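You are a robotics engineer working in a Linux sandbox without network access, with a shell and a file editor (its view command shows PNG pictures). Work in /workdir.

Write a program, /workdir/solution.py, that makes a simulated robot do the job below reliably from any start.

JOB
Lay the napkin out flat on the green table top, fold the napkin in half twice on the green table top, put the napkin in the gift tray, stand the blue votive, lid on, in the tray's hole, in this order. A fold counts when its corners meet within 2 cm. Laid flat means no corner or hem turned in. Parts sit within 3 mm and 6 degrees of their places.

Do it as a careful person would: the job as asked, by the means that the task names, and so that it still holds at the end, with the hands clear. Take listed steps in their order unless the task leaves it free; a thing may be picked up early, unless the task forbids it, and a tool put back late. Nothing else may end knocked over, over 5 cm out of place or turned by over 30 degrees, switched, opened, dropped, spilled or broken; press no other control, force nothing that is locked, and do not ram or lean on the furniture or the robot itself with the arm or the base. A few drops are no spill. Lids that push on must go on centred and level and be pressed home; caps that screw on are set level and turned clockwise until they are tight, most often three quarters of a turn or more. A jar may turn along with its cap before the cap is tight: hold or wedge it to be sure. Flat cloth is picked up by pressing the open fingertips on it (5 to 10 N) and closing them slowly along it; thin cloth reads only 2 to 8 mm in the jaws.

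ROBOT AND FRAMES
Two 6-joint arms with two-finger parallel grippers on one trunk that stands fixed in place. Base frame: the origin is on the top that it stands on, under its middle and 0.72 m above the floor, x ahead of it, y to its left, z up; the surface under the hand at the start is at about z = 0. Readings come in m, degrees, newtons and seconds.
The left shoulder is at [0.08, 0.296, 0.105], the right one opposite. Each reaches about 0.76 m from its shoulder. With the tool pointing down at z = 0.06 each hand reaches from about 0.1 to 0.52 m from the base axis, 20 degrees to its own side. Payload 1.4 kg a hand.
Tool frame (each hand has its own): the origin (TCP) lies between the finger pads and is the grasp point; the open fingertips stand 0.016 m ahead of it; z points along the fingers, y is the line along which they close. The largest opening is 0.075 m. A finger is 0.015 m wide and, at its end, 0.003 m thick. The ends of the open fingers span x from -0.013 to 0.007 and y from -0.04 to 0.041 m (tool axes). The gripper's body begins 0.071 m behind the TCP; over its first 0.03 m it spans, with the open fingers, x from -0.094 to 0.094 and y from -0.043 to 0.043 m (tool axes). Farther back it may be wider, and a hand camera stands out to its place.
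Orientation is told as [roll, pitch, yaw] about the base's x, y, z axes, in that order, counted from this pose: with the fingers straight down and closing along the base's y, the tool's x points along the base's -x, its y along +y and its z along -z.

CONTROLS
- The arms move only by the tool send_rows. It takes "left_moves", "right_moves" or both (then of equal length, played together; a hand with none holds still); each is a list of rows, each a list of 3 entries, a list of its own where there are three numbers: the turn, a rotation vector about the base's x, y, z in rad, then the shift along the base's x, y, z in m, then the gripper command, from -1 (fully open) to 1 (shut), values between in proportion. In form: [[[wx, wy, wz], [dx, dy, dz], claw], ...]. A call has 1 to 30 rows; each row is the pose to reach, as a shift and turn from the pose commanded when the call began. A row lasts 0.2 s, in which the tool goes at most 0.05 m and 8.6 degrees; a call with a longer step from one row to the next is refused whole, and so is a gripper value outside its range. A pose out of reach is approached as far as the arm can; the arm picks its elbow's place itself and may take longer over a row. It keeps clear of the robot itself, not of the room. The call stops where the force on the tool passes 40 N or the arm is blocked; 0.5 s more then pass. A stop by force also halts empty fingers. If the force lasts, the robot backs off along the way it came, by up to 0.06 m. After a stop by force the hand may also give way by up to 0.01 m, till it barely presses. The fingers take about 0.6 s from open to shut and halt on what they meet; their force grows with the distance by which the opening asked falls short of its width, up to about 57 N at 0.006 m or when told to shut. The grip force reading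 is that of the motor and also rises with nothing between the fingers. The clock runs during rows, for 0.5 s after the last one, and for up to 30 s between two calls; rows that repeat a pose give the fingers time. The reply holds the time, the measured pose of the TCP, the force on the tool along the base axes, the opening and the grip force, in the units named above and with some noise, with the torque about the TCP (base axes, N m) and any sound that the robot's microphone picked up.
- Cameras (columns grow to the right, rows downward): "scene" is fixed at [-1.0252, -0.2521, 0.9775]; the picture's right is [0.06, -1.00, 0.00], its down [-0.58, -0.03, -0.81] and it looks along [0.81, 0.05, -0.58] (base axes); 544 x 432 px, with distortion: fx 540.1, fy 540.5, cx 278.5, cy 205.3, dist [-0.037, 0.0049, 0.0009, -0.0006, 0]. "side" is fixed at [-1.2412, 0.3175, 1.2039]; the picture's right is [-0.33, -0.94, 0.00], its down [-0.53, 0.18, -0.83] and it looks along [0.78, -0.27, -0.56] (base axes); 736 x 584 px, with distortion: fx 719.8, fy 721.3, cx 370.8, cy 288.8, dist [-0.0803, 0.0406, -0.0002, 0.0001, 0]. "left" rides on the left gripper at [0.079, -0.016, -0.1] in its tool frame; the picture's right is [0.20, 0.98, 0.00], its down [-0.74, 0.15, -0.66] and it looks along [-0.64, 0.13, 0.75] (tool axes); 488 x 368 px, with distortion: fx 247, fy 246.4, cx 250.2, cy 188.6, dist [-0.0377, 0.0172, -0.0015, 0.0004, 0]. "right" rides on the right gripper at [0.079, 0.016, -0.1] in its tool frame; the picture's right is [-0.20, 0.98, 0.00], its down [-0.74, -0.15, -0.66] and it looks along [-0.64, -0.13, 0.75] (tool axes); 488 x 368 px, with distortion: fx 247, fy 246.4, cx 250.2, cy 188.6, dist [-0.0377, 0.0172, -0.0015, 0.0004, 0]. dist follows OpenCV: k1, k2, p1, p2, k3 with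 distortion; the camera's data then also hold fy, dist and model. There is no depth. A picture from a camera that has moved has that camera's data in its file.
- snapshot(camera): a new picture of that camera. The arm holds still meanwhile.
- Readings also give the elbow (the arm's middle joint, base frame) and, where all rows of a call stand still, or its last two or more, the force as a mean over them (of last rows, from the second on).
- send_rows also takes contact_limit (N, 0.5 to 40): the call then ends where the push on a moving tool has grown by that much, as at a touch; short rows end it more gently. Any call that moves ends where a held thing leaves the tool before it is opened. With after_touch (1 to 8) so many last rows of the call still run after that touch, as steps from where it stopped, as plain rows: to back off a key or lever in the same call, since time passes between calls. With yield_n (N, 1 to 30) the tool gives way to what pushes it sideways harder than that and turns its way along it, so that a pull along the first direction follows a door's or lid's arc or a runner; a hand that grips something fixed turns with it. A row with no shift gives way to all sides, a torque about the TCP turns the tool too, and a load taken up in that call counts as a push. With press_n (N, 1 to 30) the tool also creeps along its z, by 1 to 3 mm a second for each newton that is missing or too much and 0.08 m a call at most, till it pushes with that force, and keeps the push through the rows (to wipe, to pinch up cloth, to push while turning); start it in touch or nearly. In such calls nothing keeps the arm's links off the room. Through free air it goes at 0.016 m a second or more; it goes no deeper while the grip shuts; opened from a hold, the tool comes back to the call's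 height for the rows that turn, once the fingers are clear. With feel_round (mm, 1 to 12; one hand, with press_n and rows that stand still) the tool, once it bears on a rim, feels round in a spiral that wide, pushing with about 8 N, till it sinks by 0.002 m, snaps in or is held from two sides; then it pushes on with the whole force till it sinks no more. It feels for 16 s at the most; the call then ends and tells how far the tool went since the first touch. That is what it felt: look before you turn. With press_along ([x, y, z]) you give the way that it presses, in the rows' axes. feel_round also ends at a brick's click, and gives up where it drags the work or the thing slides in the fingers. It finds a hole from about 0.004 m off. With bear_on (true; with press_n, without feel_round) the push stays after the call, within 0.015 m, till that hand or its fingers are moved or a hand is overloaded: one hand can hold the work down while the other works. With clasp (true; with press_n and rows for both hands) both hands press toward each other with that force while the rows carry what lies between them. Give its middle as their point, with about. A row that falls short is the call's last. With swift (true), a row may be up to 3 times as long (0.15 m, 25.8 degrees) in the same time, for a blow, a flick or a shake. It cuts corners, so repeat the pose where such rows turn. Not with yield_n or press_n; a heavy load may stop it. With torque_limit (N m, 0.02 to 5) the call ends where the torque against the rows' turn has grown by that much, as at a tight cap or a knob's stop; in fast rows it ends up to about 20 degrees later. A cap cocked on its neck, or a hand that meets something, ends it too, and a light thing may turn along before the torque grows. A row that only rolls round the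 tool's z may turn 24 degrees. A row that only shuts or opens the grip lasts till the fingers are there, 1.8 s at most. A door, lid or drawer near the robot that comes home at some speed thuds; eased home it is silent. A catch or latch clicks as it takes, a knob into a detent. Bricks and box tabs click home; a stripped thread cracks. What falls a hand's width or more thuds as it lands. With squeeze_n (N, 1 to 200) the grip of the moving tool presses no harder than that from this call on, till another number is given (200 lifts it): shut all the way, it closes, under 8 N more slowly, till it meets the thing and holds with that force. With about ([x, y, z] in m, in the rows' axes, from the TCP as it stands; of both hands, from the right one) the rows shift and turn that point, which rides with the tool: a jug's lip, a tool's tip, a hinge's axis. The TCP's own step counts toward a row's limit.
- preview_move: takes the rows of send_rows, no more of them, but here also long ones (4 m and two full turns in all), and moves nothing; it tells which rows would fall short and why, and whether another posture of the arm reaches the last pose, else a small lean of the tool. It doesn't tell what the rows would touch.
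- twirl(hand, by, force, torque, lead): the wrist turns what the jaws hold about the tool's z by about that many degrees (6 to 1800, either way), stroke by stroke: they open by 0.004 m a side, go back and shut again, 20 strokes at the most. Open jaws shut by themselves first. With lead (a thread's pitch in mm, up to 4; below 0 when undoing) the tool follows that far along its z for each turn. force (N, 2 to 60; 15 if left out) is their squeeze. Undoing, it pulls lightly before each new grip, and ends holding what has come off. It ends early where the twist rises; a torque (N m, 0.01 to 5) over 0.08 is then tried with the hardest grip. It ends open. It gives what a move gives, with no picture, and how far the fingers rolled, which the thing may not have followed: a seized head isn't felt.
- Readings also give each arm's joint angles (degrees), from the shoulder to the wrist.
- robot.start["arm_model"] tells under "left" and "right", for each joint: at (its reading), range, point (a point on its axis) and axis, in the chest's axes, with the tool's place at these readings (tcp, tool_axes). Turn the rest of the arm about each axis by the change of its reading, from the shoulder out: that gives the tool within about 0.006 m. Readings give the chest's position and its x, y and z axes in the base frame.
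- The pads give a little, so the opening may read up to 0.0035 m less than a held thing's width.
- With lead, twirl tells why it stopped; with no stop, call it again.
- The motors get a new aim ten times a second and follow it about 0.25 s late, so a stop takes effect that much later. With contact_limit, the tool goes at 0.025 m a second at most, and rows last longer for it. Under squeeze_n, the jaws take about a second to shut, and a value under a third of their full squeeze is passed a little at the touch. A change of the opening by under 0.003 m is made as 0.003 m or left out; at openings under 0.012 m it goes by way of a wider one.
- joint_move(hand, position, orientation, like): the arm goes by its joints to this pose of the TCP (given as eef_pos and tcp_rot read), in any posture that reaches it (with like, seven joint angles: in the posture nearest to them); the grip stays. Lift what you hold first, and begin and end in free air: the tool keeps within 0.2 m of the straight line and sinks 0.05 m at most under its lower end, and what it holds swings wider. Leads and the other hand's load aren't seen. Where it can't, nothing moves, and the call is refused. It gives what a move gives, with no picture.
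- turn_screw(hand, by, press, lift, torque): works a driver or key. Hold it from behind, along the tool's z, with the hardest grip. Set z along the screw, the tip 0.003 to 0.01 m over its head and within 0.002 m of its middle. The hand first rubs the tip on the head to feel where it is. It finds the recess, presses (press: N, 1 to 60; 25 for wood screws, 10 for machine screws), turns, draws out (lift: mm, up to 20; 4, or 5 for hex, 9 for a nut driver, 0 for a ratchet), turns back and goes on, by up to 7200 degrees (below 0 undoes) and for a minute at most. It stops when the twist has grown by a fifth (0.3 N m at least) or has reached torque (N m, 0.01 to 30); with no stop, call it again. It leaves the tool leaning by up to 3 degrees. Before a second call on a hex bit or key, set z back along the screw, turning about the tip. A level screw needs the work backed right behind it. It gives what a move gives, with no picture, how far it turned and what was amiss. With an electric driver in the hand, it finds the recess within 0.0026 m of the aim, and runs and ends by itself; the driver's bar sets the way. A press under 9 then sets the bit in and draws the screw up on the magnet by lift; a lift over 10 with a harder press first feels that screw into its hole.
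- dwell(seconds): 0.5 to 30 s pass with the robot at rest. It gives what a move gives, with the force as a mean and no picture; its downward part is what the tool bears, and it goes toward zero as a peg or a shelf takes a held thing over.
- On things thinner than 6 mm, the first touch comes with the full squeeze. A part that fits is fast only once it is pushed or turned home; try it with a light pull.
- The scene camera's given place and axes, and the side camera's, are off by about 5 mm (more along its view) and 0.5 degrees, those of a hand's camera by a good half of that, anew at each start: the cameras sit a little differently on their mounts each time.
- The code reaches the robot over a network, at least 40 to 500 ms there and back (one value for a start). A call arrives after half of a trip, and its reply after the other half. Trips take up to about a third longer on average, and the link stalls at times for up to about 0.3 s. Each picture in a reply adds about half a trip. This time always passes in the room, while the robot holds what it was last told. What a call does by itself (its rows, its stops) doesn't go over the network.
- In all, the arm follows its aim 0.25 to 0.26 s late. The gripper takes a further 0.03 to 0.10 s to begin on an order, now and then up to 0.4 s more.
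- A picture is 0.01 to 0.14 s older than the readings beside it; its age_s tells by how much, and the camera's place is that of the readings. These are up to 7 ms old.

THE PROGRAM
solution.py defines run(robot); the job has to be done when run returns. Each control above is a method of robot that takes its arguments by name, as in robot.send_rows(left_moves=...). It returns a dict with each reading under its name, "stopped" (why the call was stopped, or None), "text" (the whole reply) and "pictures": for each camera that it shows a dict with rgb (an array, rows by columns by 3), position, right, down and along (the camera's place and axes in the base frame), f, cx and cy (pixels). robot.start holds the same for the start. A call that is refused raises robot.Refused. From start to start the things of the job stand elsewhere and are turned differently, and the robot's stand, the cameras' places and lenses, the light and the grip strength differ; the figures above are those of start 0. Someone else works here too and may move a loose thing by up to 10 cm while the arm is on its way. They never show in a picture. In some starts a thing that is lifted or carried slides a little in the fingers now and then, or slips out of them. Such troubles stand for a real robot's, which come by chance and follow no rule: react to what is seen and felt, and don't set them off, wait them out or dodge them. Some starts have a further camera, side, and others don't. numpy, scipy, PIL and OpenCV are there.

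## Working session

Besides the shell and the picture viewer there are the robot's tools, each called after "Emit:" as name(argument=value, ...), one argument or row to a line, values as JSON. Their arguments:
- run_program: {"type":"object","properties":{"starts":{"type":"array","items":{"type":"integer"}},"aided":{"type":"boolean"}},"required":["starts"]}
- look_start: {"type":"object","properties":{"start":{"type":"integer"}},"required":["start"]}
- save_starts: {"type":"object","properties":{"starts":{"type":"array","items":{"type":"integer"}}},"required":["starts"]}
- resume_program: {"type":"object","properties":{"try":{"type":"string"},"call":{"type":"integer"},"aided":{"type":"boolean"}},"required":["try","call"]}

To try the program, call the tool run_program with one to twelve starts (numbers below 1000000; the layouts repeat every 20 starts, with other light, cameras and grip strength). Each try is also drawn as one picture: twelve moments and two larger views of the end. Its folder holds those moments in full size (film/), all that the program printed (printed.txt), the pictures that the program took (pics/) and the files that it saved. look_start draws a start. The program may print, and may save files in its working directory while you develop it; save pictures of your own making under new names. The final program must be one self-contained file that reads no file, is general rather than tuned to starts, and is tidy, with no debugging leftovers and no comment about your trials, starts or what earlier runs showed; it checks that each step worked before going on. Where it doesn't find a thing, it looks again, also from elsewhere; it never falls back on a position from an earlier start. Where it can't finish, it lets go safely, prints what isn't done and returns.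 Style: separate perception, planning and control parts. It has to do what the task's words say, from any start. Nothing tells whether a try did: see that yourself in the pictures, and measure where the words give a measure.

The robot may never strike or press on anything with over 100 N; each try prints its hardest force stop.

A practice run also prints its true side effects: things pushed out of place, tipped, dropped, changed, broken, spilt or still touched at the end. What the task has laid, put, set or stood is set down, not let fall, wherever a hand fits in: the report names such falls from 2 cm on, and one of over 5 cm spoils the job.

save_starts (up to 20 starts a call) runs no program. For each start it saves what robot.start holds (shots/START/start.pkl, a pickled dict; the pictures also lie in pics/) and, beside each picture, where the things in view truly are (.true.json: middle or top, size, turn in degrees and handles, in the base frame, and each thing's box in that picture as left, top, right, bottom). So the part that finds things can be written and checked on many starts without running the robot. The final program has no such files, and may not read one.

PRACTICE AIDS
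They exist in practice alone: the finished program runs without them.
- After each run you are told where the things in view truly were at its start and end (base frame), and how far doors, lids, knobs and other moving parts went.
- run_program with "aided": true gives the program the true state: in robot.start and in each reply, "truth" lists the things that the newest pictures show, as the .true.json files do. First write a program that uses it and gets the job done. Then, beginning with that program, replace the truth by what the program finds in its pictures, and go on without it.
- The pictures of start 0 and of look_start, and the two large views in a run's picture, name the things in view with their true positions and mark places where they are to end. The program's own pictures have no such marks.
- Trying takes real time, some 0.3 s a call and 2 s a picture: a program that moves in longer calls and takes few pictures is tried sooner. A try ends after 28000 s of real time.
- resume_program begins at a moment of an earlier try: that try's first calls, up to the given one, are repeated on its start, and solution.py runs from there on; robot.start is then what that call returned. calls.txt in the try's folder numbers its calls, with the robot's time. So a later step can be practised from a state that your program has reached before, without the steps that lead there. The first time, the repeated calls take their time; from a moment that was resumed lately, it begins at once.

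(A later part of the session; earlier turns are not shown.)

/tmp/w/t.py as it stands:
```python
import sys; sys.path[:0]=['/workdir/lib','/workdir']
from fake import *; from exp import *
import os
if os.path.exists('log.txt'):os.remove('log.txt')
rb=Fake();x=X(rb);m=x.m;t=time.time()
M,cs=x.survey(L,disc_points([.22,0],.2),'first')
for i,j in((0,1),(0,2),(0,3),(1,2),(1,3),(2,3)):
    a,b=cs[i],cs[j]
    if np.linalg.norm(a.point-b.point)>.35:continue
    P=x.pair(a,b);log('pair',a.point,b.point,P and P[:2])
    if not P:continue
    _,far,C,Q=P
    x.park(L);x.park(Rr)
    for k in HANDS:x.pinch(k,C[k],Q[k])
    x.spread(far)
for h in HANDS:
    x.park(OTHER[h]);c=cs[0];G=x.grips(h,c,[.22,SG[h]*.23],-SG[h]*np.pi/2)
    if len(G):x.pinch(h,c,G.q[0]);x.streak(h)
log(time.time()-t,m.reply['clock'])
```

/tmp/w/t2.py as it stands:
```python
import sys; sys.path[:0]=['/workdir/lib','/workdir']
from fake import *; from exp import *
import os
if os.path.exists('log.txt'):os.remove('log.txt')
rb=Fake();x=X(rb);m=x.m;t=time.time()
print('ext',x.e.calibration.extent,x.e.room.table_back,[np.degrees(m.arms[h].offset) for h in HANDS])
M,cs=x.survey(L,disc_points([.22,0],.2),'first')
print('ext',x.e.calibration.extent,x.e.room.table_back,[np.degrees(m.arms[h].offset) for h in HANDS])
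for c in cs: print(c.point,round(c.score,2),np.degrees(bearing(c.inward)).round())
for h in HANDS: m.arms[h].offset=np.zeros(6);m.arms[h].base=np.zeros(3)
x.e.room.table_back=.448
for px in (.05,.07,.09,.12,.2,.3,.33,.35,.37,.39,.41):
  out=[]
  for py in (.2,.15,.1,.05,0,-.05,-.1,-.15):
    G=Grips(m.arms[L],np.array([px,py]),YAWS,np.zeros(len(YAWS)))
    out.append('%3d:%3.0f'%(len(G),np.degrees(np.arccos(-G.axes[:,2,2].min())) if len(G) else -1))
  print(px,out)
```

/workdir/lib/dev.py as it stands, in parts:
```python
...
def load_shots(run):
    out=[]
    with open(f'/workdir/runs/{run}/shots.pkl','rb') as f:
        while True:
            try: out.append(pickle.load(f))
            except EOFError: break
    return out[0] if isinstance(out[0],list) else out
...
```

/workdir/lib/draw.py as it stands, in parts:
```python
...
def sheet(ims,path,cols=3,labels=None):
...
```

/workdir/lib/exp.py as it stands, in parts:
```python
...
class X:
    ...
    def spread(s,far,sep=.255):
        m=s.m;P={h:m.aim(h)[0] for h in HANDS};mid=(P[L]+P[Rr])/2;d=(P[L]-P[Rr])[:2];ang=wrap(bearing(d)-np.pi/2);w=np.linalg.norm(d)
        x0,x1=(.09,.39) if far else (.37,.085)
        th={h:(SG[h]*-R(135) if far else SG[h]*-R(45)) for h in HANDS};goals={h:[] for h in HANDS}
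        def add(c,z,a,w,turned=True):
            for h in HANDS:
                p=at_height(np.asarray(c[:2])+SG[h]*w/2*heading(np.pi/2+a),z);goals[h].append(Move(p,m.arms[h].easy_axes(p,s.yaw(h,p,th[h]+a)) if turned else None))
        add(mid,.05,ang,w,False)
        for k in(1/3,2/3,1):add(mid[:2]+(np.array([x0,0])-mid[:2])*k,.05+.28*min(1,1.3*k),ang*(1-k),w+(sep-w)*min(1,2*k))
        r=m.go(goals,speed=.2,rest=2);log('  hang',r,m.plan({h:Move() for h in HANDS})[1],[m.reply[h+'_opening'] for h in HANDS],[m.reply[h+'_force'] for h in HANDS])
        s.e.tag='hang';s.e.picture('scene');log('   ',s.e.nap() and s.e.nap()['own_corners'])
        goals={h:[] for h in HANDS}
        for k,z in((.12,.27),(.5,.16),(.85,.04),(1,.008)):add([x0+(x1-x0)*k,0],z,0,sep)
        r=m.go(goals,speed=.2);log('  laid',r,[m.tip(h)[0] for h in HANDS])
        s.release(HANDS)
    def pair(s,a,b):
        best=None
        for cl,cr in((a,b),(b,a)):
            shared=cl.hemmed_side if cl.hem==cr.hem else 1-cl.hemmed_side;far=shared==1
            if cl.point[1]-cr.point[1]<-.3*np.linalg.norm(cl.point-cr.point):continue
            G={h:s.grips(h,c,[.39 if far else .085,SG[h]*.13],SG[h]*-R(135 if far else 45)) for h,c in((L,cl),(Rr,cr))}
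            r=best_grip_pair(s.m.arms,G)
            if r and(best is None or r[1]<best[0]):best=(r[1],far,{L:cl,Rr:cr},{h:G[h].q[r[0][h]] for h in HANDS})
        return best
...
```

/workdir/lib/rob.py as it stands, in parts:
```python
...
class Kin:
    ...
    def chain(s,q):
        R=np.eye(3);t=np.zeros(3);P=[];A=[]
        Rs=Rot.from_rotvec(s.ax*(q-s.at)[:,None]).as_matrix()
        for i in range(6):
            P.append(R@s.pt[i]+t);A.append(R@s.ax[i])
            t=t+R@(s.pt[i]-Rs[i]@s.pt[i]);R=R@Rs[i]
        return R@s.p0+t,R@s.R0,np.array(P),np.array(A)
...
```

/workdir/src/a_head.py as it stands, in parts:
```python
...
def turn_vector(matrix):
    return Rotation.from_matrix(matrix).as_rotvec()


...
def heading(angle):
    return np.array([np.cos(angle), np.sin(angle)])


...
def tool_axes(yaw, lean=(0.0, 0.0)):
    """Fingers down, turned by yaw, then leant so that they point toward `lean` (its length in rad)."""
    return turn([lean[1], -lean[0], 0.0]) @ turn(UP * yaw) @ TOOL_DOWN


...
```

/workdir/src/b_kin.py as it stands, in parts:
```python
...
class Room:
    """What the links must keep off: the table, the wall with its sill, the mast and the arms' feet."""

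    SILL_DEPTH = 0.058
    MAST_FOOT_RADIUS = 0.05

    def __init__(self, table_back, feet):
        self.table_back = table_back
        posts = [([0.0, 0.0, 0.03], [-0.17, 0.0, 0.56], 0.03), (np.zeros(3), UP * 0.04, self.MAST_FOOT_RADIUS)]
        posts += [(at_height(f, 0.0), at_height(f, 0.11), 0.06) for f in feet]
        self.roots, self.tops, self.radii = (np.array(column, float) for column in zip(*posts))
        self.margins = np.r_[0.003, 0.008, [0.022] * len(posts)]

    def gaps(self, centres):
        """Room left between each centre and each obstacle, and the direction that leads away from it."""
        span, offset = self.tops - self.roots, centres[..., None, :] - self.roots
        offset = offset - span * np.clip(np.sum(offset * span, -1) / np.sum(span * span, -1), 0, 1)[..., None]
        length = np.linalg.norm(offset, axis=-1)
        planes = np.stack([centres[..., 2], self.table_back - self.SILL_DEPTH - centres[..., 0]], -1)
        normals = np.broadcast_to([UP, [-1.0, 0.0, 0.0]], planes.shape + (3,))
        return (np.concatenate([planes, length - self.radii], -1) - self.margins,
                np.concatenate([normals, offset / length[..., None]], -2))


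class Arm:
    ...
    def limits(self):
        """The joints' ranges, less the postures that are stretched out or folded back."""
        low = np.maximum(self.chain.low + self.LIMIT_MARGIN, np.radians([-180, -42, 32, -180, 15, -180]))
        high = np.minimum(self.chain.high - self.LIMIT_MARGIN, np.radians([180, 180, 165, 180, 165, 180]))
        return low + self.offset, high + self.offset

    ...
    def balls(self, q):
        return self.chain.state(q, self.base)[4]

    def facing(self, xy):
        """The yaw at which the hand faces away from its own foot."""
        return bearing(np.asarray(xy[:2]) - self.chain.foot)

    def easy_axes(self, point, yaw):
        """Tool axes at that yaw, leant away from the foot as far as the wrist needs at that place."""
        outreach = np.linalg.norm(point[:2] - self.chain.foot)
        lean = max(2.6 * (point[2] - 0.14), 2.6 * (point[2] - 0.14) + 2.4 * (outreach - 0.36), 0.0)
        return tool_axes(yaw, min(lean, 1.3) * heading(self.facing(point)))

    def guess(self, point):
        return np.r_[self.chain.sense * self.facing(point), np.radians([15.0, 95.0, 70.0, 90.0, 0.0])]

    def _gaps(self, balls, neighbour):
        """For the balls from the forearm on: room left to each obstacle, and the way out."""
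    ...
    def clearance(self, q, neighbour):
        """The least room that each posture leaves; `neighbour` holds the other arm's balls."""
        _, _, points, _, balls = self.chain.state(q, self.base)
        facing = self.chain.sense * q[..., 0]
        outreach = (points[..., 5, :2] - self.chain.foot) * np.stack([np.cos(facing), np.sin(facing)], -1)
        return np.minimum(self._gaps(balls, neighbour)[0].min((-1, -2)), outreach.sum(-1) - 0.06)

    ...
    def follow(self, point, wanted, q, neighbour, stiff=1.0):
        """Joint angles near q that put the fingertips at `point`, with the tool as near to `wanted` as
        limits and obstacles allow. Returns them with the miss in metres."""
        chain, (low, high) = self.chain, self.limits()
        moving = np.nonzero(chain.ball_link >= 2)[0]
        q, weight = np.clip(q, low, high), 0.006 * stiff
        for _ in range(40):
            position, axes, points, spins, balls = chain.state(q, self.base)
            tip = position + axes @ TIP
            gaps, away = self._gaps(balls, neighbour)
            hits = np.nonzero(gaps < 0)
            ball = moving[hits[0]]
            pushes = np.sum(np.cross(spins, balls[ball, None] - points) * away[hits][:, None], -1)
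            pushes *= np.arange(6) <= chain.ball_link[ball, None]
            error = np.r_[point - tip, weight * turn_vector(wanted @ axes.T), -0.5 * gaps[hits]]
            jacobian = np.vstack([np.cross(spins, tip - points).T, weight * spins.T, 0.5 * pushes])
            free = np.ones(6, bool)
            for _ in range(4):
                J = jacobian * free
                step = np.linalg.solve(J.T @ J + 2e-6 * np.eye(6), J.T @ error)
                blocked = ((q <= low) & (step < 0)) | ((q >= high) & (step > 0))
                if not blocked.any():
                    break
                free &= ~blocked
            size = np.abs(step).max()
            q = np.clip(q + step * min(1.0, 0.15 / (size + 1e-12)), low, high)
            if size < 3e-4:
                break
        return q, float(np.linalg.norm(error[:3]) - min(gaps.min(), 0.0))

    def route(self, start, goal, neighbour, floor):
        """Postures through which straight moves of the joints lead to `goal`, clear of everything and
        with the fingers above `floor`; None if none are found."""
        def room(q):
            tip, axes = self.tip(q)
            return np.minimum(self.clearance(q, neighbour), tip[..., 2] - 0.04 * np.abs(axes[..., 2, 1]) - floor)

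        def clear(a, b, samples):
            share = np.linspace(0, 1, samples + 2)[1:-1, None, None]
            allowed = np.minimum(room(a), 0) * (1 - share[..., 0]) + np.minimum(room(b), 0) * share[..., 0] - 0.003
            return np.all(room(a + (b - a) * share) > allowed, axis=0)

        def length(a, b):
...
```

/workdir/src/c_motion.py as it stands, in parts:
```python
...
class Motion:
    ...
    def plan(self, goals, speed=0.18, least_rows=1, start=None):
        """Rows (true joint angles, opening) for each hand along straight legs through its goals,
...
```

```bash
cd /tmp/w && cat >> /workdir/lib/fake.py <<'E'
def verbose(m):
    old=m.go
    def go(goals,speed=.18,least_rows=1,**o):
        P,miss=m.plan(goals,speed,least_rows)
        if miss>.004:
            print('MISS',round(miss,3))
            for i in range(len(next(iter(P.values())))):
                print('  ',*[f"{h[0]} {m.arms[h].tip(P[h][i][0])[0]} {np.degrees(P[h][i][0]).round()} {m.arms[h].clearance(P[h][i][0],m.arms[OTHER[h]].balls(P[OTHER[h]][i][0]) if OTHER[h] in P else m.balls(OTHER[h])):.3f}" for h in P])
        return old(goals,speed,least_rows,**o)
    m.go=go
E
sed -i 's/^rb=Fake();x=X(rb);m=x.m;t=time.time()/rb=Fake();x=X(rb);m=x.m;t=time.time();verbose(m)/' t.py; python t.py | cut -c1-170
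```

```text
MISS 0.029
   l [0.099 0.127 0.315] [ 53. -37.  89.  86.  80.  59.] 0.027 r [ 0.099 -0.127  0.315] [ 57. -36.  88.  87.  81.  61.] 0.031
   l [0.108 0.127 0.3  ] [ 52. -36.  91.  86.  81.  56.] 0.038 r [ 0.108 -0.127  0.3  ] [ 56. -35.  90.  87.  82.  58.] 0.042
   l [0.117 0.127 0.285] [ 51. -34.  93.  86.  82.  54.] 0.050 r [ 0.117 -0.127  0.285] [ 54. -34.  92.  87.  83.  56.] 0.054
   l [0.126 0.127 0.27 ] [ 50. -32.  94.  86.  83.  52.] 0.064 r [ 0.126 -0.127  0.27 ] [ 54. -32.  93.  87.  84.  54.] 0.067
   l [0.155 0.127 0.242] [ 45. -25.  95.  86.  83.  46.] 0.098 r [ 0.155 -0.127  0.242] [ 48. -25.  95.  87.  84.  48.] 0.099
   l [0.169 0.127 0.229] [ 43. -21.  95.  86.  84.  44.] 0.093 r [ 0.169 -0.127  0.229] [ 46. -21.  95.  87.  84.  46.] 0.094
   l [0.183 0.127 0.215] [ 41. -16.  95.  86.  85.  42.] 0.082 r [ 0.183 -0.127  0.215] [ 44. -17.  95.  87.  85.  43.] 0.081
   l [0.198 0.127 0.202] [ 40. -12.  94.  86.  86.  41.] 0.060 r [ 0.198 -0.127  0.202] [ 43. -12.  94.  87.  86.  42.] 0.060
   l [0.212 0.127 0.187] [39. -7. 93. 86. 87. 39.] 0.038 r [ 0.212 -0.127  0.187] [41. -7. 93. 87. 88. 40.] 0.038
   l [0.24  0.128 0.16 ] [37.  2. 91. 84. 90. 37.] 0.000 r [ 0.24  -0.128  0.16 ] [39.  0. 92. 84. 90. 38.] 0.002
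   l [0.267 0.127 0.131] [37. -0. 99. 72. 95. 37.] 0.000 r [ 0.267 -0.127  0.131] [ 39.  -1. 100.  73.  95.  37.] 0.000
   l [0.276 0.127 0.121] [ 39.   4.  97.  74. 100.  39.] -0.006 r [ 0.276 -0.127  0.12 ] [ 39.  -1. 102.  69.  97.  37.] -0.000
   l [0.286 0.127 0.112] [ 41.   9.  94.  75. 105.  40.] -0.011 r [ 0.284 -0.127  0.11 ] [ 40.  -1. 105.  65. 100.  37.] 0.000
   l [0.295 0.126 0.103] [ 43.  13.  91.  76. 111.  41.] -0.015 r [ 0.293 -0.127  0.101] [ 40.  -2. 107.  61. 102.  36.] 0.001
   l [0.303 0.126 0.09 ] [ 41.   8. 100.  66. 109.  39.] -0.012 r [ 0.302 -0.127  0.09 ] [ 40.  -2. 110.  56. 103.  36.] -0.000
   l [0.311 0.126 0.079] [ 40.   3. 108.  56. 107.  37.] -0.008 r [ 0.31  -0.127  0.08 ] [ 39.  -2. 114.  51. 104.  36.] -0.000
   l [0.319 0.127 0.07 ] [ 38.  -2. 116.  46. 105.  35.] -0.000 r [ 0.319 -0.127  0.07 ] [ 39.  -3. 117.  46. 105.  36.] -0.000
   l [0.333 0.127 0.053] [ 39.  -3. 123.  34. 109.  34.] -0.002 r [ 0.333 -0.127  0.053] [ 40.  -4. 123.  35. 110.  35.] -0.002
   l [0.345 0.128 0.04 ] [ 40.  -4. 130.  23. 113.  33.] -0.000 r [ 0.345 -0.128  0.04 ] [ 41.  -5. 130.  24. 114.  34.] -0.000
   l [0.358 0.127 0.031] [ 40.  -3. 135.  12. 116.  31.] -0.002 r [ 0.357 -0.126  0.031] [ 42.  -5. 135.  14. 118.  33.] -0.002
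   l [0.367 0.128 0.024] [ 41.  -3. 140.   2. 120.  29.] -0.001 r [ 0.367 -0.128  0.024] [ 43.  -4. 140.   4. 121.  31.] -0.001
   l [0.371 0.126 0.018] [ 40.  -3. 142.  -3. 120.  35.] -0.004 r [ 0.371 -0.128  0.02 ] [ 44.  -2. 141.   1. 123.  24.] -0.004
   l [0.374 0.124 0.014] [ 39.  -2. 144.  -8. 119.  41.] -0.007 r [ 0.374 -0.128  0.017] [ 45.  -1. 141.  -3. 125.  17.] -0.007
   l [0.378 0.123 0.011] [ 38.  -2. 147. -12. 119.  46.] -0.009 r [ 0.377 -0.128  0.014] [ 46.   1. 142.  -6. 126.  10.] -0.008
   l [0.381 0.123 0.009] [ 38.  -1. 149. -17. 119.  52.] -0.011 r [ 0.38  -0.128  0.012] [ 47.   3. 142.  -9. 128.   3.] -0.009
   l [0.383 0.124 0.008] [ 37.  -1. 152. -22. 119.  57.] -0.011 r [ 0.383 -0.128  0.011] [ 48.   5. 142. -12. 130.  -4.] -0.009
   l [0.386 0.125 0.008] [ 36.  -1. 154. -27. 119.  63.] -0.008 r [ 0.386 -0.128  0.01 ] [ 49.   7. 143. -15. 131. -11.] -0.007
   l [0.388 0.128 0.01 ] [ 35.  -0. 157. -32. 118.  69.] -0.005 r [ 0.388 -0.128  0.01 ] [ 50.   9. 143. -18. 133. -17.] -0.005
MISS 0.004
   l [0.062 0.139 0.025] [ 65. -17. 140.  60.  84.  65.] 0.008 r [0.344 0.136 0.023] [ 66.  46.  63.  54. 124.  60.] 0.001
   l [0.062 0.139 0.05 ] [ 66. -20. 136.  66.  85.  66.] 0.007 r [0.344 0.136 0.05 ] [ 66.  46.  57.  59. 124.  60.] 0.001
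   l [0.06  0.143 0.07 ] [ 66. -21. 132.  71.  84.  61.] 0.010 r [0.333 0.117 0.07 ] [ 64.  39.  63.  61. 119.  64.] -0.000
   l [0.058 0.146 0.09 ] [ 68. -22. 128.  75.  84.  57.] 0.007 r [0.322 0.099 0.09 ] [ 62.  33.  67.  63. 114.  68.] -0.000
   l [0.057 0.147 0.101] [ 69. -23. 126.  77.  85.  56.] 0.009 r [0.317 0.089 0.1  ] [ 60.  31.  67.  66. 110.  70.] -0.003
   l [0.057 0.149 0.111] [ 70. -23. 124.  79.  85.  54.] 0.013 r [0.311 0.08  0.111] [ 59.  30.  67.  68. 107.  72.] -0.006
   l [0.055 0.152 0.131] [ 72. -24. 119.  83.  86.  51.] 0.023 r [0.301 0.062 0.131] [ 56.  26.  68.  73. 101.  76.] -0.007
   l [0.053 0.155 0.151] [ 73. -27. 115.  86.  87.  48.] 0.031 r [0.29  0.043 0.151] [55. 20. 71. 75. 99. 79.] 0.000
   l [0.052 0.157 0.161] [ 74. -30. 114.  86.  87.  46.] 0.043 r [0.285 0.034 0.161] [53. 19. 70. 78. 95. 81.] -0.000
   l [0.051 0.159 0.171] [ 75. -33. 114.  86.  87.  44.] 0.052 r [0.279 0.025 0.171] [52. 18. 70. 81. 92. 83.] -0.000
   l [0.053 0.158 0.183] [ 75. -35. 112.  86.  87.  41.] 0.058 r [0.27  0.016 0.184] [51. 15. 70. 83. 90. 83.] 0.006
   l [0.054 0.158 0.196] [ 74. -37. 110.  86.  86.  38.] 0.056 r [0.261 0.007 0.196] [50. 13. 71. 84. 88. 84.] 0.011
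   l [0.055 0.158 0.208] [ 75. -38. 108.  86.  86.  35.] 0.050 r [ 0.253 -0.002  0.208] [50.  9. 73. 85. 88. 85.] 0.022
   l [0.057 0.158 0.22 ] [ 75. -39. 106.  86.  86.  33.] 0.043 r [ 0.244 -0.011  0.22 ] [50.  6. 75. 85. 88. 87.] 0.033
   l [0.059 0.157 0.244] [ 75. -41. 101.  86.  86.  28.] 0.031 r [ 0.226 -0.029  0.244] [50. -1. 77. 87. 87. 89.] 0.053
   l [0.062 0.157 0.268] [ 76. -41.  96.  86.  86.  23.] 0.020 r [ 0.208 -0.047  0.268] [50. -9. 80. 87. 86. 92.] 0.075
   l [0.064 0.157 0.293] [ 77. -41.  91.  86.  87.  18.] 0.011 r [ 0.191 -0.065  0.293] [ 49. -17.  82.  87.  85.  95.] 0.098
   l [0.071 0.149 0.302] [ 78. -38.  88.  86.  87.  11.] 0.019 r [ 0.166 -0.08   0.302] [ 49. -23.  85.  87.  82.  91.] 0.103
   l [0.077 0.142 0.311] [ 79. -36.  85.  86.  88.   5.] 0.027 r [ 0.14  -0.096  0.311] [ 50. -30.  88.  87.  80.  89.] 0.071
   l [0.084 0.135 0.321] [ 81. -34.  82.  86.  90.  -2.] 0.033 r [ 0.115 -0.112  0.321] [ 53. -36.  90.  87.  80.  87.] 0.038
   l [0.09  0.127 0.33 ] [ 82. -32.  79.  86.  91.  -9.] 0.040 r [ 0.09  -0.127  0.33 ] [ 59. -42.  91.  87.  82.  89.] 0.007
MISS 0.01
   l [0.099 0.127 0.315] [ 79. -31.  82.  86.  90. -11.] 0.048 r [ 0.099 -0.127  0.315] [ 56. -41.  93.  87.  81.  89.] 0.014
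   l [0.108 0.127 0.3  ] [ 77. -30.  85.  86.  90. -14.] 0.053 r [ 0.108 -0.127  0.3  ] [ 53. -41.  96.  87.  82.  88.] 0.022
   l [0.117 0.127 0.285] [ 75. -29.  87.  86.  91. -15.] 0.051 r [ 0.117 -0.127  0.285] [ 52. -40.  98.  87.  82.  88.] 0.031
   l [0.126 0.127 0.27 ] [ 74. -28.  89.  86.  92. -17.] 0.050 r [ 0.126 -0.127  0.27 ] [ 50. -38. 100.  87.  83.  88.] 0.041
   l [0.14  0.127 0.256] [ 70. -25.  90.  86.  91. -20.] 0.053 r [ 0.14  -0.127  0.256] [ 46. -36. 101.  87.  83.  88.] 0.057
   l [0.155 0.127 0.242] [ 66. -22.  91.  86.  90. -24.] 0.057 r [ 0.155 -0.127  0.242] [ 43. -33. 102.  87.  82.  87.] 0.072
   l [0.169 0.127 0.229] [ 63. -19.  92.  86.  90. -27.] 0.061 r [ 0.169 -0.127  0.229] [ 41. -29. 102.  87.  83.  88.] 0.089
   l [0.183 0.127 0.215] [ 59. -15.  92.  86.  89. -30.] 0.066 r [ 0.183 -0.127  0.215] [ 39. -25. 102.  87.  84.  88.] 0.091
   l [0.197 0.127 0.202] [ 57. -11.  92.  86.  89. -33.] 0.072 r [ 0.198 -0.127  0.202] [ 38. -21. 102.  87.  85.  90.] 0.077
   l [0.212 0.127 0.187] [ 54.  -7.  92.  86.  89. -36.] 0.077 r [ 0.212 -0.127  0.187] [ 36. -17. 102.  87.  87.  92.] 0.057
   l [0.226 0.127 0.174] [ 52.  -3.  92.  85.  90. -38.] 0.073 r [ 0.226 -0.127  0.174] [ 35. -13. 102.  86.  88.  94.] 0.040
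   l [0.24  0.128 0.16 ] [ 50.   1.  91.  84.  90. -40.] 0.057 r [ 0.24  -0.128  0.16 ] [ 35.  -9. 101.  85.  90.  96.] 0.024
   l [0.266 0.128 0.13 ] [ 46.   5.  94.  78.  90. -44.] 0.026 r [ 0.266 -0.127  0.13 ] [ 32.  -6. 106.  78.  90.  96.] -0.000
   l [0.292 0.127 0.1  ] [ 43.   9.  97.  72.  91. -47.] -0.000 r [ 0.294 -0.127  0.102] [ 29.  -1. 107.  71.  90.  97.] -0.028
   l [0.302 0.127 0.089] [ 44.   8. 101.  66.  93. -48.] 0.004 r [ 0.302 -0.127  0.089] [ 30.  -3. 112.  65.  93. 100.] -0.018
   l [0.311 0.127 0.079] [ 44.   7. 105.  61.  96. -49.] 0.002 r [ 0.311 -0.127  0.079] [ 31.  -6. 118.  58.  96. 103.] -0.008
   l [0.319 0.127 0.07 ] [ 45.   6. 109.  55.  99. -50.] -0.000 r [ 0.319 -0.127  0.07 ] [ 32.  -8. 123.  51.  99. 107.] -0.000
   l [0.329 0.126 0.058] [ 46.   4. 115.  47. 102. -52.] -0.003 r [ 0.329 -0.127  0.058] [ 34. -10. 128.  43. 103. 107.] -0.002
   l [0.338 0.126 0.048] [ 47.   3. 120.  38. 106. -54.] -0.003 r [ 0.338 -0.127  0.048] [ 35. -11. 134.  34. 106. 108.] -0.003
   l [0.345 0.127 0.04 ] [ 48.   2. 126.  30. 109. -56.] -0.001 r [ 0.345 -0.128  0.04 ] [ 36. -13. 139.  26. 110. 108.] -0.001
   l [0.358 0.126 0.03 ] [ 48.   2. 133.  17. 113. -60.] -0.003 r [ 0.358 -0.126  0.03 ] [ 38. -12. 145.  13. 115. 109.] -0.003
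   l [0.367 0.127 0.024] [ 49.   2. 139.   4. 117. -64.] -0.001 r [ 0.367 -0.128  0.024] [ 39. -11. 151.   0. 120. 110.] -0.001
   l [0.373 0.128 0.02 ] [ 48.   3. 141.   1. 115. -71.] -0.004 r [ 0.373 -0.126  0.02 ] [ 40.  -8. 152.  -6. 122. 103.] -0.004
   l [0.378 0.128 0.016] [ 47.   3. 142.  -2. 114. -78.] -0.006 r [ 0.379 -0.125  0.016] [ 40.  -6. 153. -12. 124.  95.] -0.005
   l [0.383 0.128 0.013] [ 45.   4. 144.  -5. 113. -85.] -0.007 r [ 0.383 -0.126  0.013] [ 40.  -4. 154. -18. 126.  87.] -0.006
   l [0.388 0.127 0.01 ] [ 44.   5. 145.  -8. 111. -92.] -0.007 r [ 0.388 -0.127  0.01 ] [ 41.  -1. 155. -23. 128.  79.] -0.006
MISS 0.006
   l [0.386 0.127 0.011] [ 45.   4. 146.  -8. 111. -94.] -0.004 r [ 0.387 -0.127  0.011] [ 39.  -2. 157. -26. 125.  75.] -0.004
   l [0.386 0.127 0.011] [ 45.   4. 146.  -8. 111. -94.] -0.004 r [ 0.387 -0.127  0.011] [ 39.  -2. 157. -26. 125.  75.] -0.004
   l [0.386 0.127 0.011] [ 45.   4. 146.  -8. 111. -94.] -0.004 r [ 0.387 -0.127  0.011] [ 39.  -2. 157. -26. 125.  75.] -0.004
MISS 0.01
   l [0.099 0.127 0.315] [ 73. -31.  82.  86.  87.   1.] 0.048 r [ 0.099 -0.127  0.315] [ 87. -31.  82.  87.  93. -18.] 0.048
   l [0.108 0.127 0.3  ] [ 71. -30.  84.  86.  88.  -1.] 0.046 r [ 0.108 -0.127  0.3  ] [ 84. -30.  84.  87.  93. -20.] 0.057
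   l [0.117 0.127 0.285] [ 70. -29.  87.  86.  89.  -2.] 0.043 r [ 0.117 -0.127  0.285] [ 82. -29.  87.  87.  93. -22.] 0.058
   l [0.126 0.127 0.27 ] [ 69. -27.  88.  86.  90.  -4.] 0.041 r [ 0.126 -0.127  0.27 ] [ 81. -27.  89.  87.  95. -23.] 0.058
   l [0.14  0.127 0.256] [ 66. -24.  90.  86.  90.  -7.] 0.041 r [ 0.14  -0.127  0.256] [ 77. -25.  90.  87.  93. -27.] 0.062
   l [0.155 0.127 0.242] [ 62. -21.  91.  86.  89. -11.] 0.042 r [ 0.155 -0.127  0.242] [ 72. -23.  92.  87.  92. -31.] 0.067
   l [0.169 0.127 0.229] [ 59. -18.  91.  86.  89. -14.] 0.044 r [ 0.169 -0.127  0.229] [ 68. -19.  93.  87.  91. -35.] 0.073
   l [0.183 0.127 0.215] [ 56. -14.  91.  86.  89. -17.] 0.047 r [ 0.183 -0.127  0.215] [ 65. -16.  93.  87.  90. -38.] 0.064
   l [0.197 0.127 0.202] [ 54. -10.  91.  86.  89. -19.] 0.039 r [ 0.197 -0.127  0.202] [ 61. -12.  93.  87.  90. -41.] 0.039
   l [0.212 0.127 0.187] [ 52.  -5.  91.  86.  89. -22.] 0.020 r [ 0.212 -0.127  0.187] [ 58.  -8.  93.  87.  90. -44.] 0.020
   l [0.24  0.128 0.16 ] [ 48.   3.  90.  84.  90. -25.] 0.000 r [ 0.24  -0.127  0.16 ] [ 53.  -3.  96.  82.  90. -50.] 0.000
   l [0.266 0.128 0.13 ] [ 44.   7.  93.  79.  90. -29.] 0.000 r [ 0.266 -0.127  0.13 ] [ 49.   1.  99.  77.  89. -54.] 0.000
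   l [0.292 0.127 0.1  ] [ 43.   8.  98.  69.  94. -31.] -0.000 r [ 0.293 -0.127  0.1  ] [ 44.   4. 101.  70.  88. -59.] 0.000
   l [0.306 0.127 0.084] [ 44.   7. 104.  61.  97. -32.] -0.001 r [ 0.306 -0.127  0.085] [ 44.   4. 105.  64.  90. -61.] -0.001
   l [0.319 0.128 0.07 ] [ 44.   6. 109.  53. 101. -33.] -0.000 r [ 0.319 -0.127  0.07 ] [ 44.   4. 109.  58.  93. -63.] -0.000
   l [0.329 0.126 0.058] [ 45.   5. 114.  45. 105. -33.] -0.003 r [ 0.329 -0.127  0.058] [ 45.   3. 115.  50.  97. -65.] -0.003
   l [0.338 0.126 0.048] [ 46.   3. 120.  36. 109. -34.] -0.003 r [ 0.338 -0.127  0.048] [ 46.   2. 120.  43. 100. -67.] -0.003
   l [0.345 0.127 0.04 ] [ 47.   2. 125.  28. 113. -34.] -0.001 r [ 0.345 -0.128  0.04 ] [ 48.   1. 125.  35. 104. -68.] -0.001
   l [0.358 0.126 0.03 ] [ 48.   3. 131.  15. 118. -37.] -0.003 r [ 0.358 -0.126  0.03 ] [ 48.   1. 131.  24. 108. -73.] -0.003
   l [0.367 0.127 0.024] [ 49.   4. 138.   2. 122. -40.] -0.001 r [ 0.367 -0.127  0.024] [ 49.   1. 138.  13. 112. -77.] -0.001
   l [0.373 0.127 0.019] [ 49.   4. 140.  -4. 123. -36.] -0.004 r [ 0.373 -0.127  0.019] [ 48.   1. 140.   8. 112. -80.] -0.003
   l [0.379 0.126 0.015] [ 48.   5. 142. -11. 124. -33.] -0.005 r [ 0.379 -0.127  0.015] [ 48.   2. 142.   3. 112. -84.] -0.005
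   l [0.384 0.127 0.011] [ 47.   6. 144. -18. 125. -30.] -0.006 r [ 0.384 -0.127  0.012] [ 47.   3. 144.  -2. 113. -87.] -0.006
   l [0.388 0.127 0.009] [ 47.   7. 146. -24. 125. -26.] -0.006 r [ 0.388 -0.128  0.01 ] [ 47.   4. 146.  -7. 113. -91.] -0.006
MISS 0.006
   l [0.387 0.127 0.011] [ 47.   8. 145. -22. 128. -23.] -0.003 r [ 0.386 -0.128  0.011] [ 47.   3. 146.  -7. 112. -92.] -0.004
   l [0.387 0.127 0.011] [ 47.   8. 145. -22. 128. -23.] -0.003 r [ 0.386 -0.128  0.011] [ 47.   3. 146.  -7. 112. -92.] -0.004
   l [0.387 0.127 0.011] [ 47.   8. 145. -22. 128. -23.] -0.003 r [ 0.386 -0.128  0.011] [ 47.   3. 146.  -7. 112. -92.] -0.004
MISS 0.018
   l [0.359 0.127 0.31 ] [ 43.   0.  66.  85. 101. -91.] -0.003 r [ 0.359 -0.127  0.31 ] [ 45.  -0.  66.  86. 102. -90.] -0.003
   l [0.347 0.128 0.29 ] [ 44.  -1.  70.  86.  99. -90.] -0.000 r [ 0.347 -0.127  0.29 ] [ 45.  -2.  71.  86. 101. -90.] -0.000
   l [0.336 0.127 0.27 ] [ 42.  -2.  74.  86.  94. -94.] -0.004 r [ 0.336 -0.127  0.27 ] [ 45.  -2.  75.  86.  98. -91.] -0.000
   l [0.309 0.127 0.242] [ 45.  -5.  82.  86.  94. -91.] 0.014 r [ 0.309 -0.127  0.242] [ 47.  -6.  82.  86.  94. -94.] 0.009
   l [0.282 0.127 0.215] [ 49.  -6.  88.  86.  93. -87.] 0.031 r [ 0.282 -0.127  0.215] [ 50.  -8.  89.  86.  93. -93.] 0.024
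   l [0.255 0.127 0.187] [ 52.  -7.  94.  86.  92. -83.] 0.030 r [ 0.255 -0.127  0.187] [ 54.  -9.  96.  86.  92. -92.] 0.030
   l [0.228 0.127 0.16 ] [ 56.  -7. 100.  84.  91. -79.] 0.013 r [ 0.228 -0.127  0.16 ] [ 58. -10. 102.  85.  91. -91.] 0.013
   l [0.203 0.127 0.13 ] [ 61. -10. 109.  79.  91. -74.] 0.004 r [ 0.203 -0.127  0.13 ] [ 64. -13. 111.  79.  91. -85.] 0.004
   l [0.178 0.127 0.1  ] [ 67. -12. 118.  73.  91. -68.] -0.000 r [ 0.178 -0.128  0.1  ] [ 70. -16. 120.  73.  90. -80.] -0.000
   l [0.153 0.128 0.07 ] [ 73. -13. 125.  67.  90. -62.] 0.000 r [ 0.153 -0.127  0.07 ] [ 76. -19. 129.  66.  90. -74.] 0.000
   l [0.128 0.127 0.04 ] [ 79. -12. 131.  61.  90. -56.] 0.000 r [ 0.128 -0.127  0.04 ] [ 83. -20. 137.  58.  90. -67.] 0.000
   l [0.106 0.127 0.024] [ 85. -11. 135.  57.  90. -50.] 0.000 r [ 0.106 -0.127  0.024] [ 90. -19. 140.  54.  91. -61.] 0.000
   l [0.085 0.128 0.008] [ 91. -10. 138.  52.  90. -44.] -0.000 r [ 0.085 -0.127  0.008] [ 96. -18. 143.  49.  90. -54.] 0.000
MISS 0.054
   r [0.344 0.139 0.041] [ 72.  59.  44.  75. 122. -93.] 0.000
   r [0.344 0.139 0.08 ] [ 72.  60.  32.  86. 122. -93.] 0.000
   r [0.344 0.139 0.12 ] [ 72.  56.  32.  86. 122. -94.] 0.004
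   r [0.338 0.141 0.137] [ 73.  54.  32.  86. 121. -92.] 0.011
   r [0.332 0.142 0.154] [ 74.  52.  32.  86. 121. -91.] 0.018
   r [0.325 0.143 0.171] [ 74.  50.  32.  86. 121. -91.] 0.025
   r [0.319 0.145 0.188] [ 75.  48.  32.  86. 121. -92.] 0.033
   r [0.313 0.146 0.205] [ 76.  46.  32.  86. 122. -93.] 0.041
   r [0.307 0.148 0.222] [ 77.  44.  32.  86. 124. -95.] 0.051
   r [0.3   0.149 0.239] [ 79.  43.  32.  86. 127. -96.] 0.051
   r [0.294 0.151 0.256] [ 81.  43.  32.  86. 132. -97.] 0.042
   r [0.288 0.152 0.273] [ 83.  43.  32.  86. 139. -98.] 0.024
   r [0.282 0.153 0.29 ] [ 85.  43.  32.  86. 146. -99.] 0.007
   r [0.275 0.155 0.307] [  86.   44.   32.   86.  154. -100.] -0.007
   r [0.266 0.157 0.324] [  88.   44.   32.   86.  159. -103.] -0.018
   r [0.265 0.157 0.332] [  88.   42.   32.   86.  157. -110.] -0.010
   r [0.263 0.157 0.34 ] [  88.   40.   32.   86.  155. -116.] -0.001
   r [0.255 0.155 0.356] [  89.   40.   32.   86.  159. -116.] -0.004
   r [0.248 0.152 0.371] [  90.   40.   32.   86.  164. -116.] -0.008
   r [0.239 0.148 0.383] [  91.   38.   32.   86.  164. -116.] -0.003
   r [0.231 0.144 0.395] [  92.   37.   32.   86.  164. -116.] 0.007
   r [0.222 0.139 0.406] [  93.   35.   32.   86.  164. -116.] 0.019
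   r [0.214 0.134 0.417] [  95.   34.   32.   86.  164. -116.] 0.033
   r [0.206 0.129 0.427] [  96.   32.   32.   86.  164. -116.] 0.047
```

```bash
cd /workdir && mkdir -p view && python - <<'E'
import sys; sys.path[:0]=['/workdir/lib']
from dev import *
from draw import sheet
import os
print(os.listdir('runs'))
S=load_shots('008_start0')
ims=[s['pic']['rgb'] for s in S if s['cam'] in HANDS][:12]
sheet([cv2.resize(i,None,fx=.66,fy=.66) for i in ims],'view/a.png',4)
E
```

```text
['008_start7', '006_start2', '008_start6', '008_start0', '006_start5', '008_start3', '005_start8', '008_start5', '003_start0', '006_start7', '006_start0', '008_start1', '006_start3', '006_start1', '007_start0', '005_start3', '006_start4', '008_start2', '004_start0', '006_start6', '005_start0', '008_start4']
```

View /workdir/view/a.png

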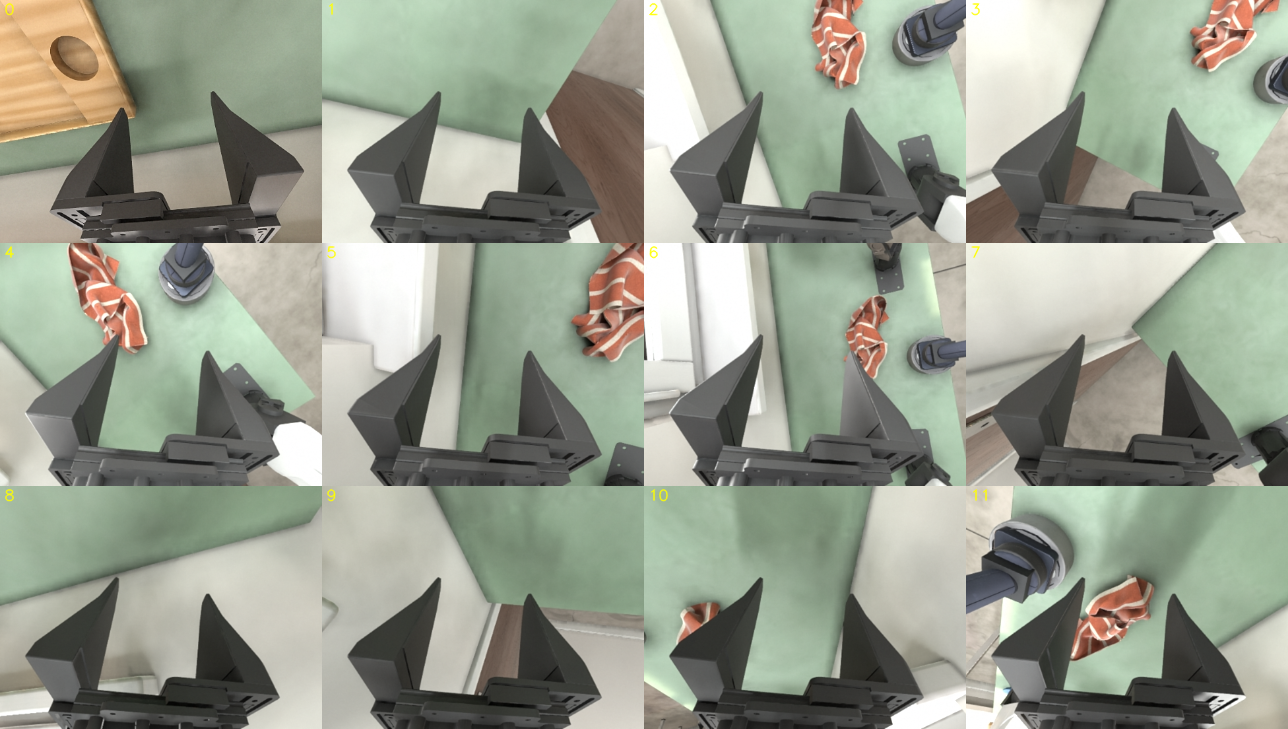

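```bash
cd /workdir && python - <<'E'
p='src/b_kin.py';s=open(p).read()
old=s[s.index("        planes = np.stack([centres[..., 2]"):s.index("        return (np.concatenate([planes")]
new='''        rise = np.clip((centres[..., 2] - 0.075) / 0.07, 0, 1)        # under the sill there is room up to the wall
        depth = self.WALL_GAP + (self.SILL_DEPTH - self.WALL_GAP) * rise * rise * (3 - 2 * rise)
        slope = (self.SILL_DEPTH - self.WALL_GAP) * 6 * rise * (1 - rise) / 0.07
        planes = np.stack([centres[..., 2], self.table_back - depth - centres[..., 0]], -1)
        normals = np.stack([np.broadcast_to(UP, centres.shape), [-1.0, 0.0, 0.0] - slope[..., None] * UP], -2)
'''
s=s.replace(old,new).replace("    SILL_DEPTH = 0.058\n","    SILL_DEPTH, WALL_GAP = 0.058, 0.012\n")
old=s[s.index("        chain, (low, high) = self.chain, self.limits()\n        moving"):s.index("    def route(")]
new='''        chain, (low, high) = self.chain, self.limits()
        moving, weight = np.nonzero(chain.ball_link >= 2)[0], 0.006 * stiff

        def linearise(q):
            position, axes, points, spins, balls = chain.state(q, self.base)
            tip = position + axes @ TIP
            gaps, away = self._gaps(balls, neighbour)
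            near = np.nonzero(gaps < 0.03)
            ball = moving[near[0]]
            pushes = np.sum(np.cross(spins, balls[ball, None] - points) * away[near][:, None], -1)
            pushes *= np.arange(6) <= chain.ball_link[ball, None]
            error = np.r_[point - tip, weight * turn_vector(wanted @ axes.T)]
            slopes = np.vstack([np.cross(spins, tip - points).T, weight * spins.T])
            gaps = np.r_[0.5 * gaps[near], 3 * (q - low), 3 * (high - q)]
            pushes = np.vstack([0.5 * pushes, 3 * np.eye(6), -3 * np.eye(6)])
            return error @ error + np.sum(np.minimum(gaps, 0) ** 2), error, slopes, gaps, pushes

        damping, state = 2e-6, linearise(q)
        for _ in range(40):
            cost, error, slopes, gaps, pushes = state
            active = gaps < 0
            for _ in range(6):
                J = np.vstack([slopes, pushes[active]])
                step = np.linalg.solve(J.T @ J + damping * np.eye(6), J.T @ np.r_[error, -gaps[active]])
                before, active = active, gaps + pushes @ step < 0
                if np.array_equal(before, active):
                    break
            size = np.abs(step).max()
            step *= min(1.0, 0.15 / (size + 1e-12))
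            trial = linearise(q + step)
            if trial[0] < cost:
                q, state, damping = q + step, trial, max(damping / 3, 2e-6)
            else:
                damping *= 8
            if size < 5e-4:
                break
        return q, float(np.linalg.norm(state[1][:3]) - 2 * min(state[3].min(), 0.0))

'''
s=s.replace(old,new)
old=s[s.index("        outreach = np.linalg.norm(point[:2] - self.chain.foot)\n        lean"):s.index("    def guess(")]
new='''        outward, outreach = heading(self.facing(point)), np.linalg.norm(point[:2] - self.chain.foot)
        lean = outward * np.clip(2.6 * (point[2] - 0.14) + 2.4 * max(outreach - 0.36, 0.0), 0.0, 1.3)
        lean[0] = max(lean[0], min(5.0 * (point[0] - self.room.table_back + 0.21), 1.0))
        return tool_axes(yaw, lean)

'''
s=s.replace(old,new)
open(p,'w').write(s)
p='lib/fake.py';s=open(p).read()
s=s.replace("            for i in range(len(next(iter(P.values())))):","            for i in range(0,len(next(iter(P.values()))) if miss>.012 else 0,3):")
open(p,'w').write(s)
E
cd /tmp/w; python t.py | cut -c1-170; tail -1 log.txt; python t2.py 2>/dev/null | tail -6
```

```text
MISS 0.013
   l [0.099 0.127 0.315] [ 57. -34.  86.  86.  81.  46.] 0.036 r [ 0.099 -0.127  0.315] [ 60. -34.  86.  87.  82.  47.] 0.039
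   l [0.126 0.127 0.27 ] [ 54. -30.  92.  86.  84.  40.] 0.073 r [ 0.126 -0.127  0.27 ] [ 57. -29.  91.  87.  85.  41.] 0.075
   l [0.183 0.127 0.215] [ 45. -15.  93.  86.  86.  30.] 0.065 r [ 0.183 -0.127  0.215] [ 47. -15.  93.  87.  87.  31.] 0.065
   l [0.24  0.128 0.16 ] [40.  2. 91. 83. 91. 24.] 0.008 r [ 0.24  -0.128  0.16 ] [42.  1. 91. 84. 91. 24.] 0.009
   l [0.307 0.127 0.084] [ 41.  -3. 113.  50. 105.  23.] 0.001 r [ 0.307 -0.127  0.084] [ 43.  -3. 114.  51. 106.  23.] 0.000
   l [0.345 0.127 0.04 ] [ 44.  -4. 131.  20. 119.  21.] -0.000 r [ 0.345 -0.127  0.04 ] [ 46.  -5. 132.  20. 120.  21.] -0.000
   l [0.377 0.127 0.016] [ 43.   1. 140.  -3. 123.  22.] -0.006 r [ 0.377 -0.127  0.016] [ 44.  -0. 141.  -2. 124.  23.] -0.006
MISS 0.011
MISS 0.006
7.674580335617065 248.8
0.3 [' 59:  0', ' 62:  0', ' 63:  0', ' 71:  0', ' 74:  0', ' 76:  0', ' 69:  0', ' 48: 16']
0.33 [' 29: 16', ' 31: 16', ' 35: 16', ' 34: 16', ' 35: 16', ' 34: 16', ' 29: 24', ' 23: 24']
0.35 ['  9: 31', '  9: 31', ' 10: 31', ' 10: 31', ' 10: 31', '  9: 31', '  9: 31', '  8: 31']
0.37 ['  3: 45', '  3: 45', '  3: 45', '  3: 45', '  3: 45', '  3: 45', '  3: 45', '  3: 45']
0.39 ['  0: -1', '  0: -1', '  0: -1', '  0: -1', '  0: -1', '  0: -1', '  0: -1', '  0: -1']
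0.41 ['  0: -1', '  0: -1', '  0: -1', '  0: -1', '  0: -1', '  0: -1', '  0: -1', '  0: -1']
```

```bash
cd /workdir && sed -i 's/x0,x1=(.09,.39) if far else (.37,.085)/x0,x1=(.09,.365) if far else (.36,.08)/; s/\[.39 if far else .085,SG\[h\]\*.13\]/[.365 if far else .08,SG[h]*.13]/' lib/exp.py && cd /tmp/w && python t.py | cut -c1-170
```

```text
(no output)
```

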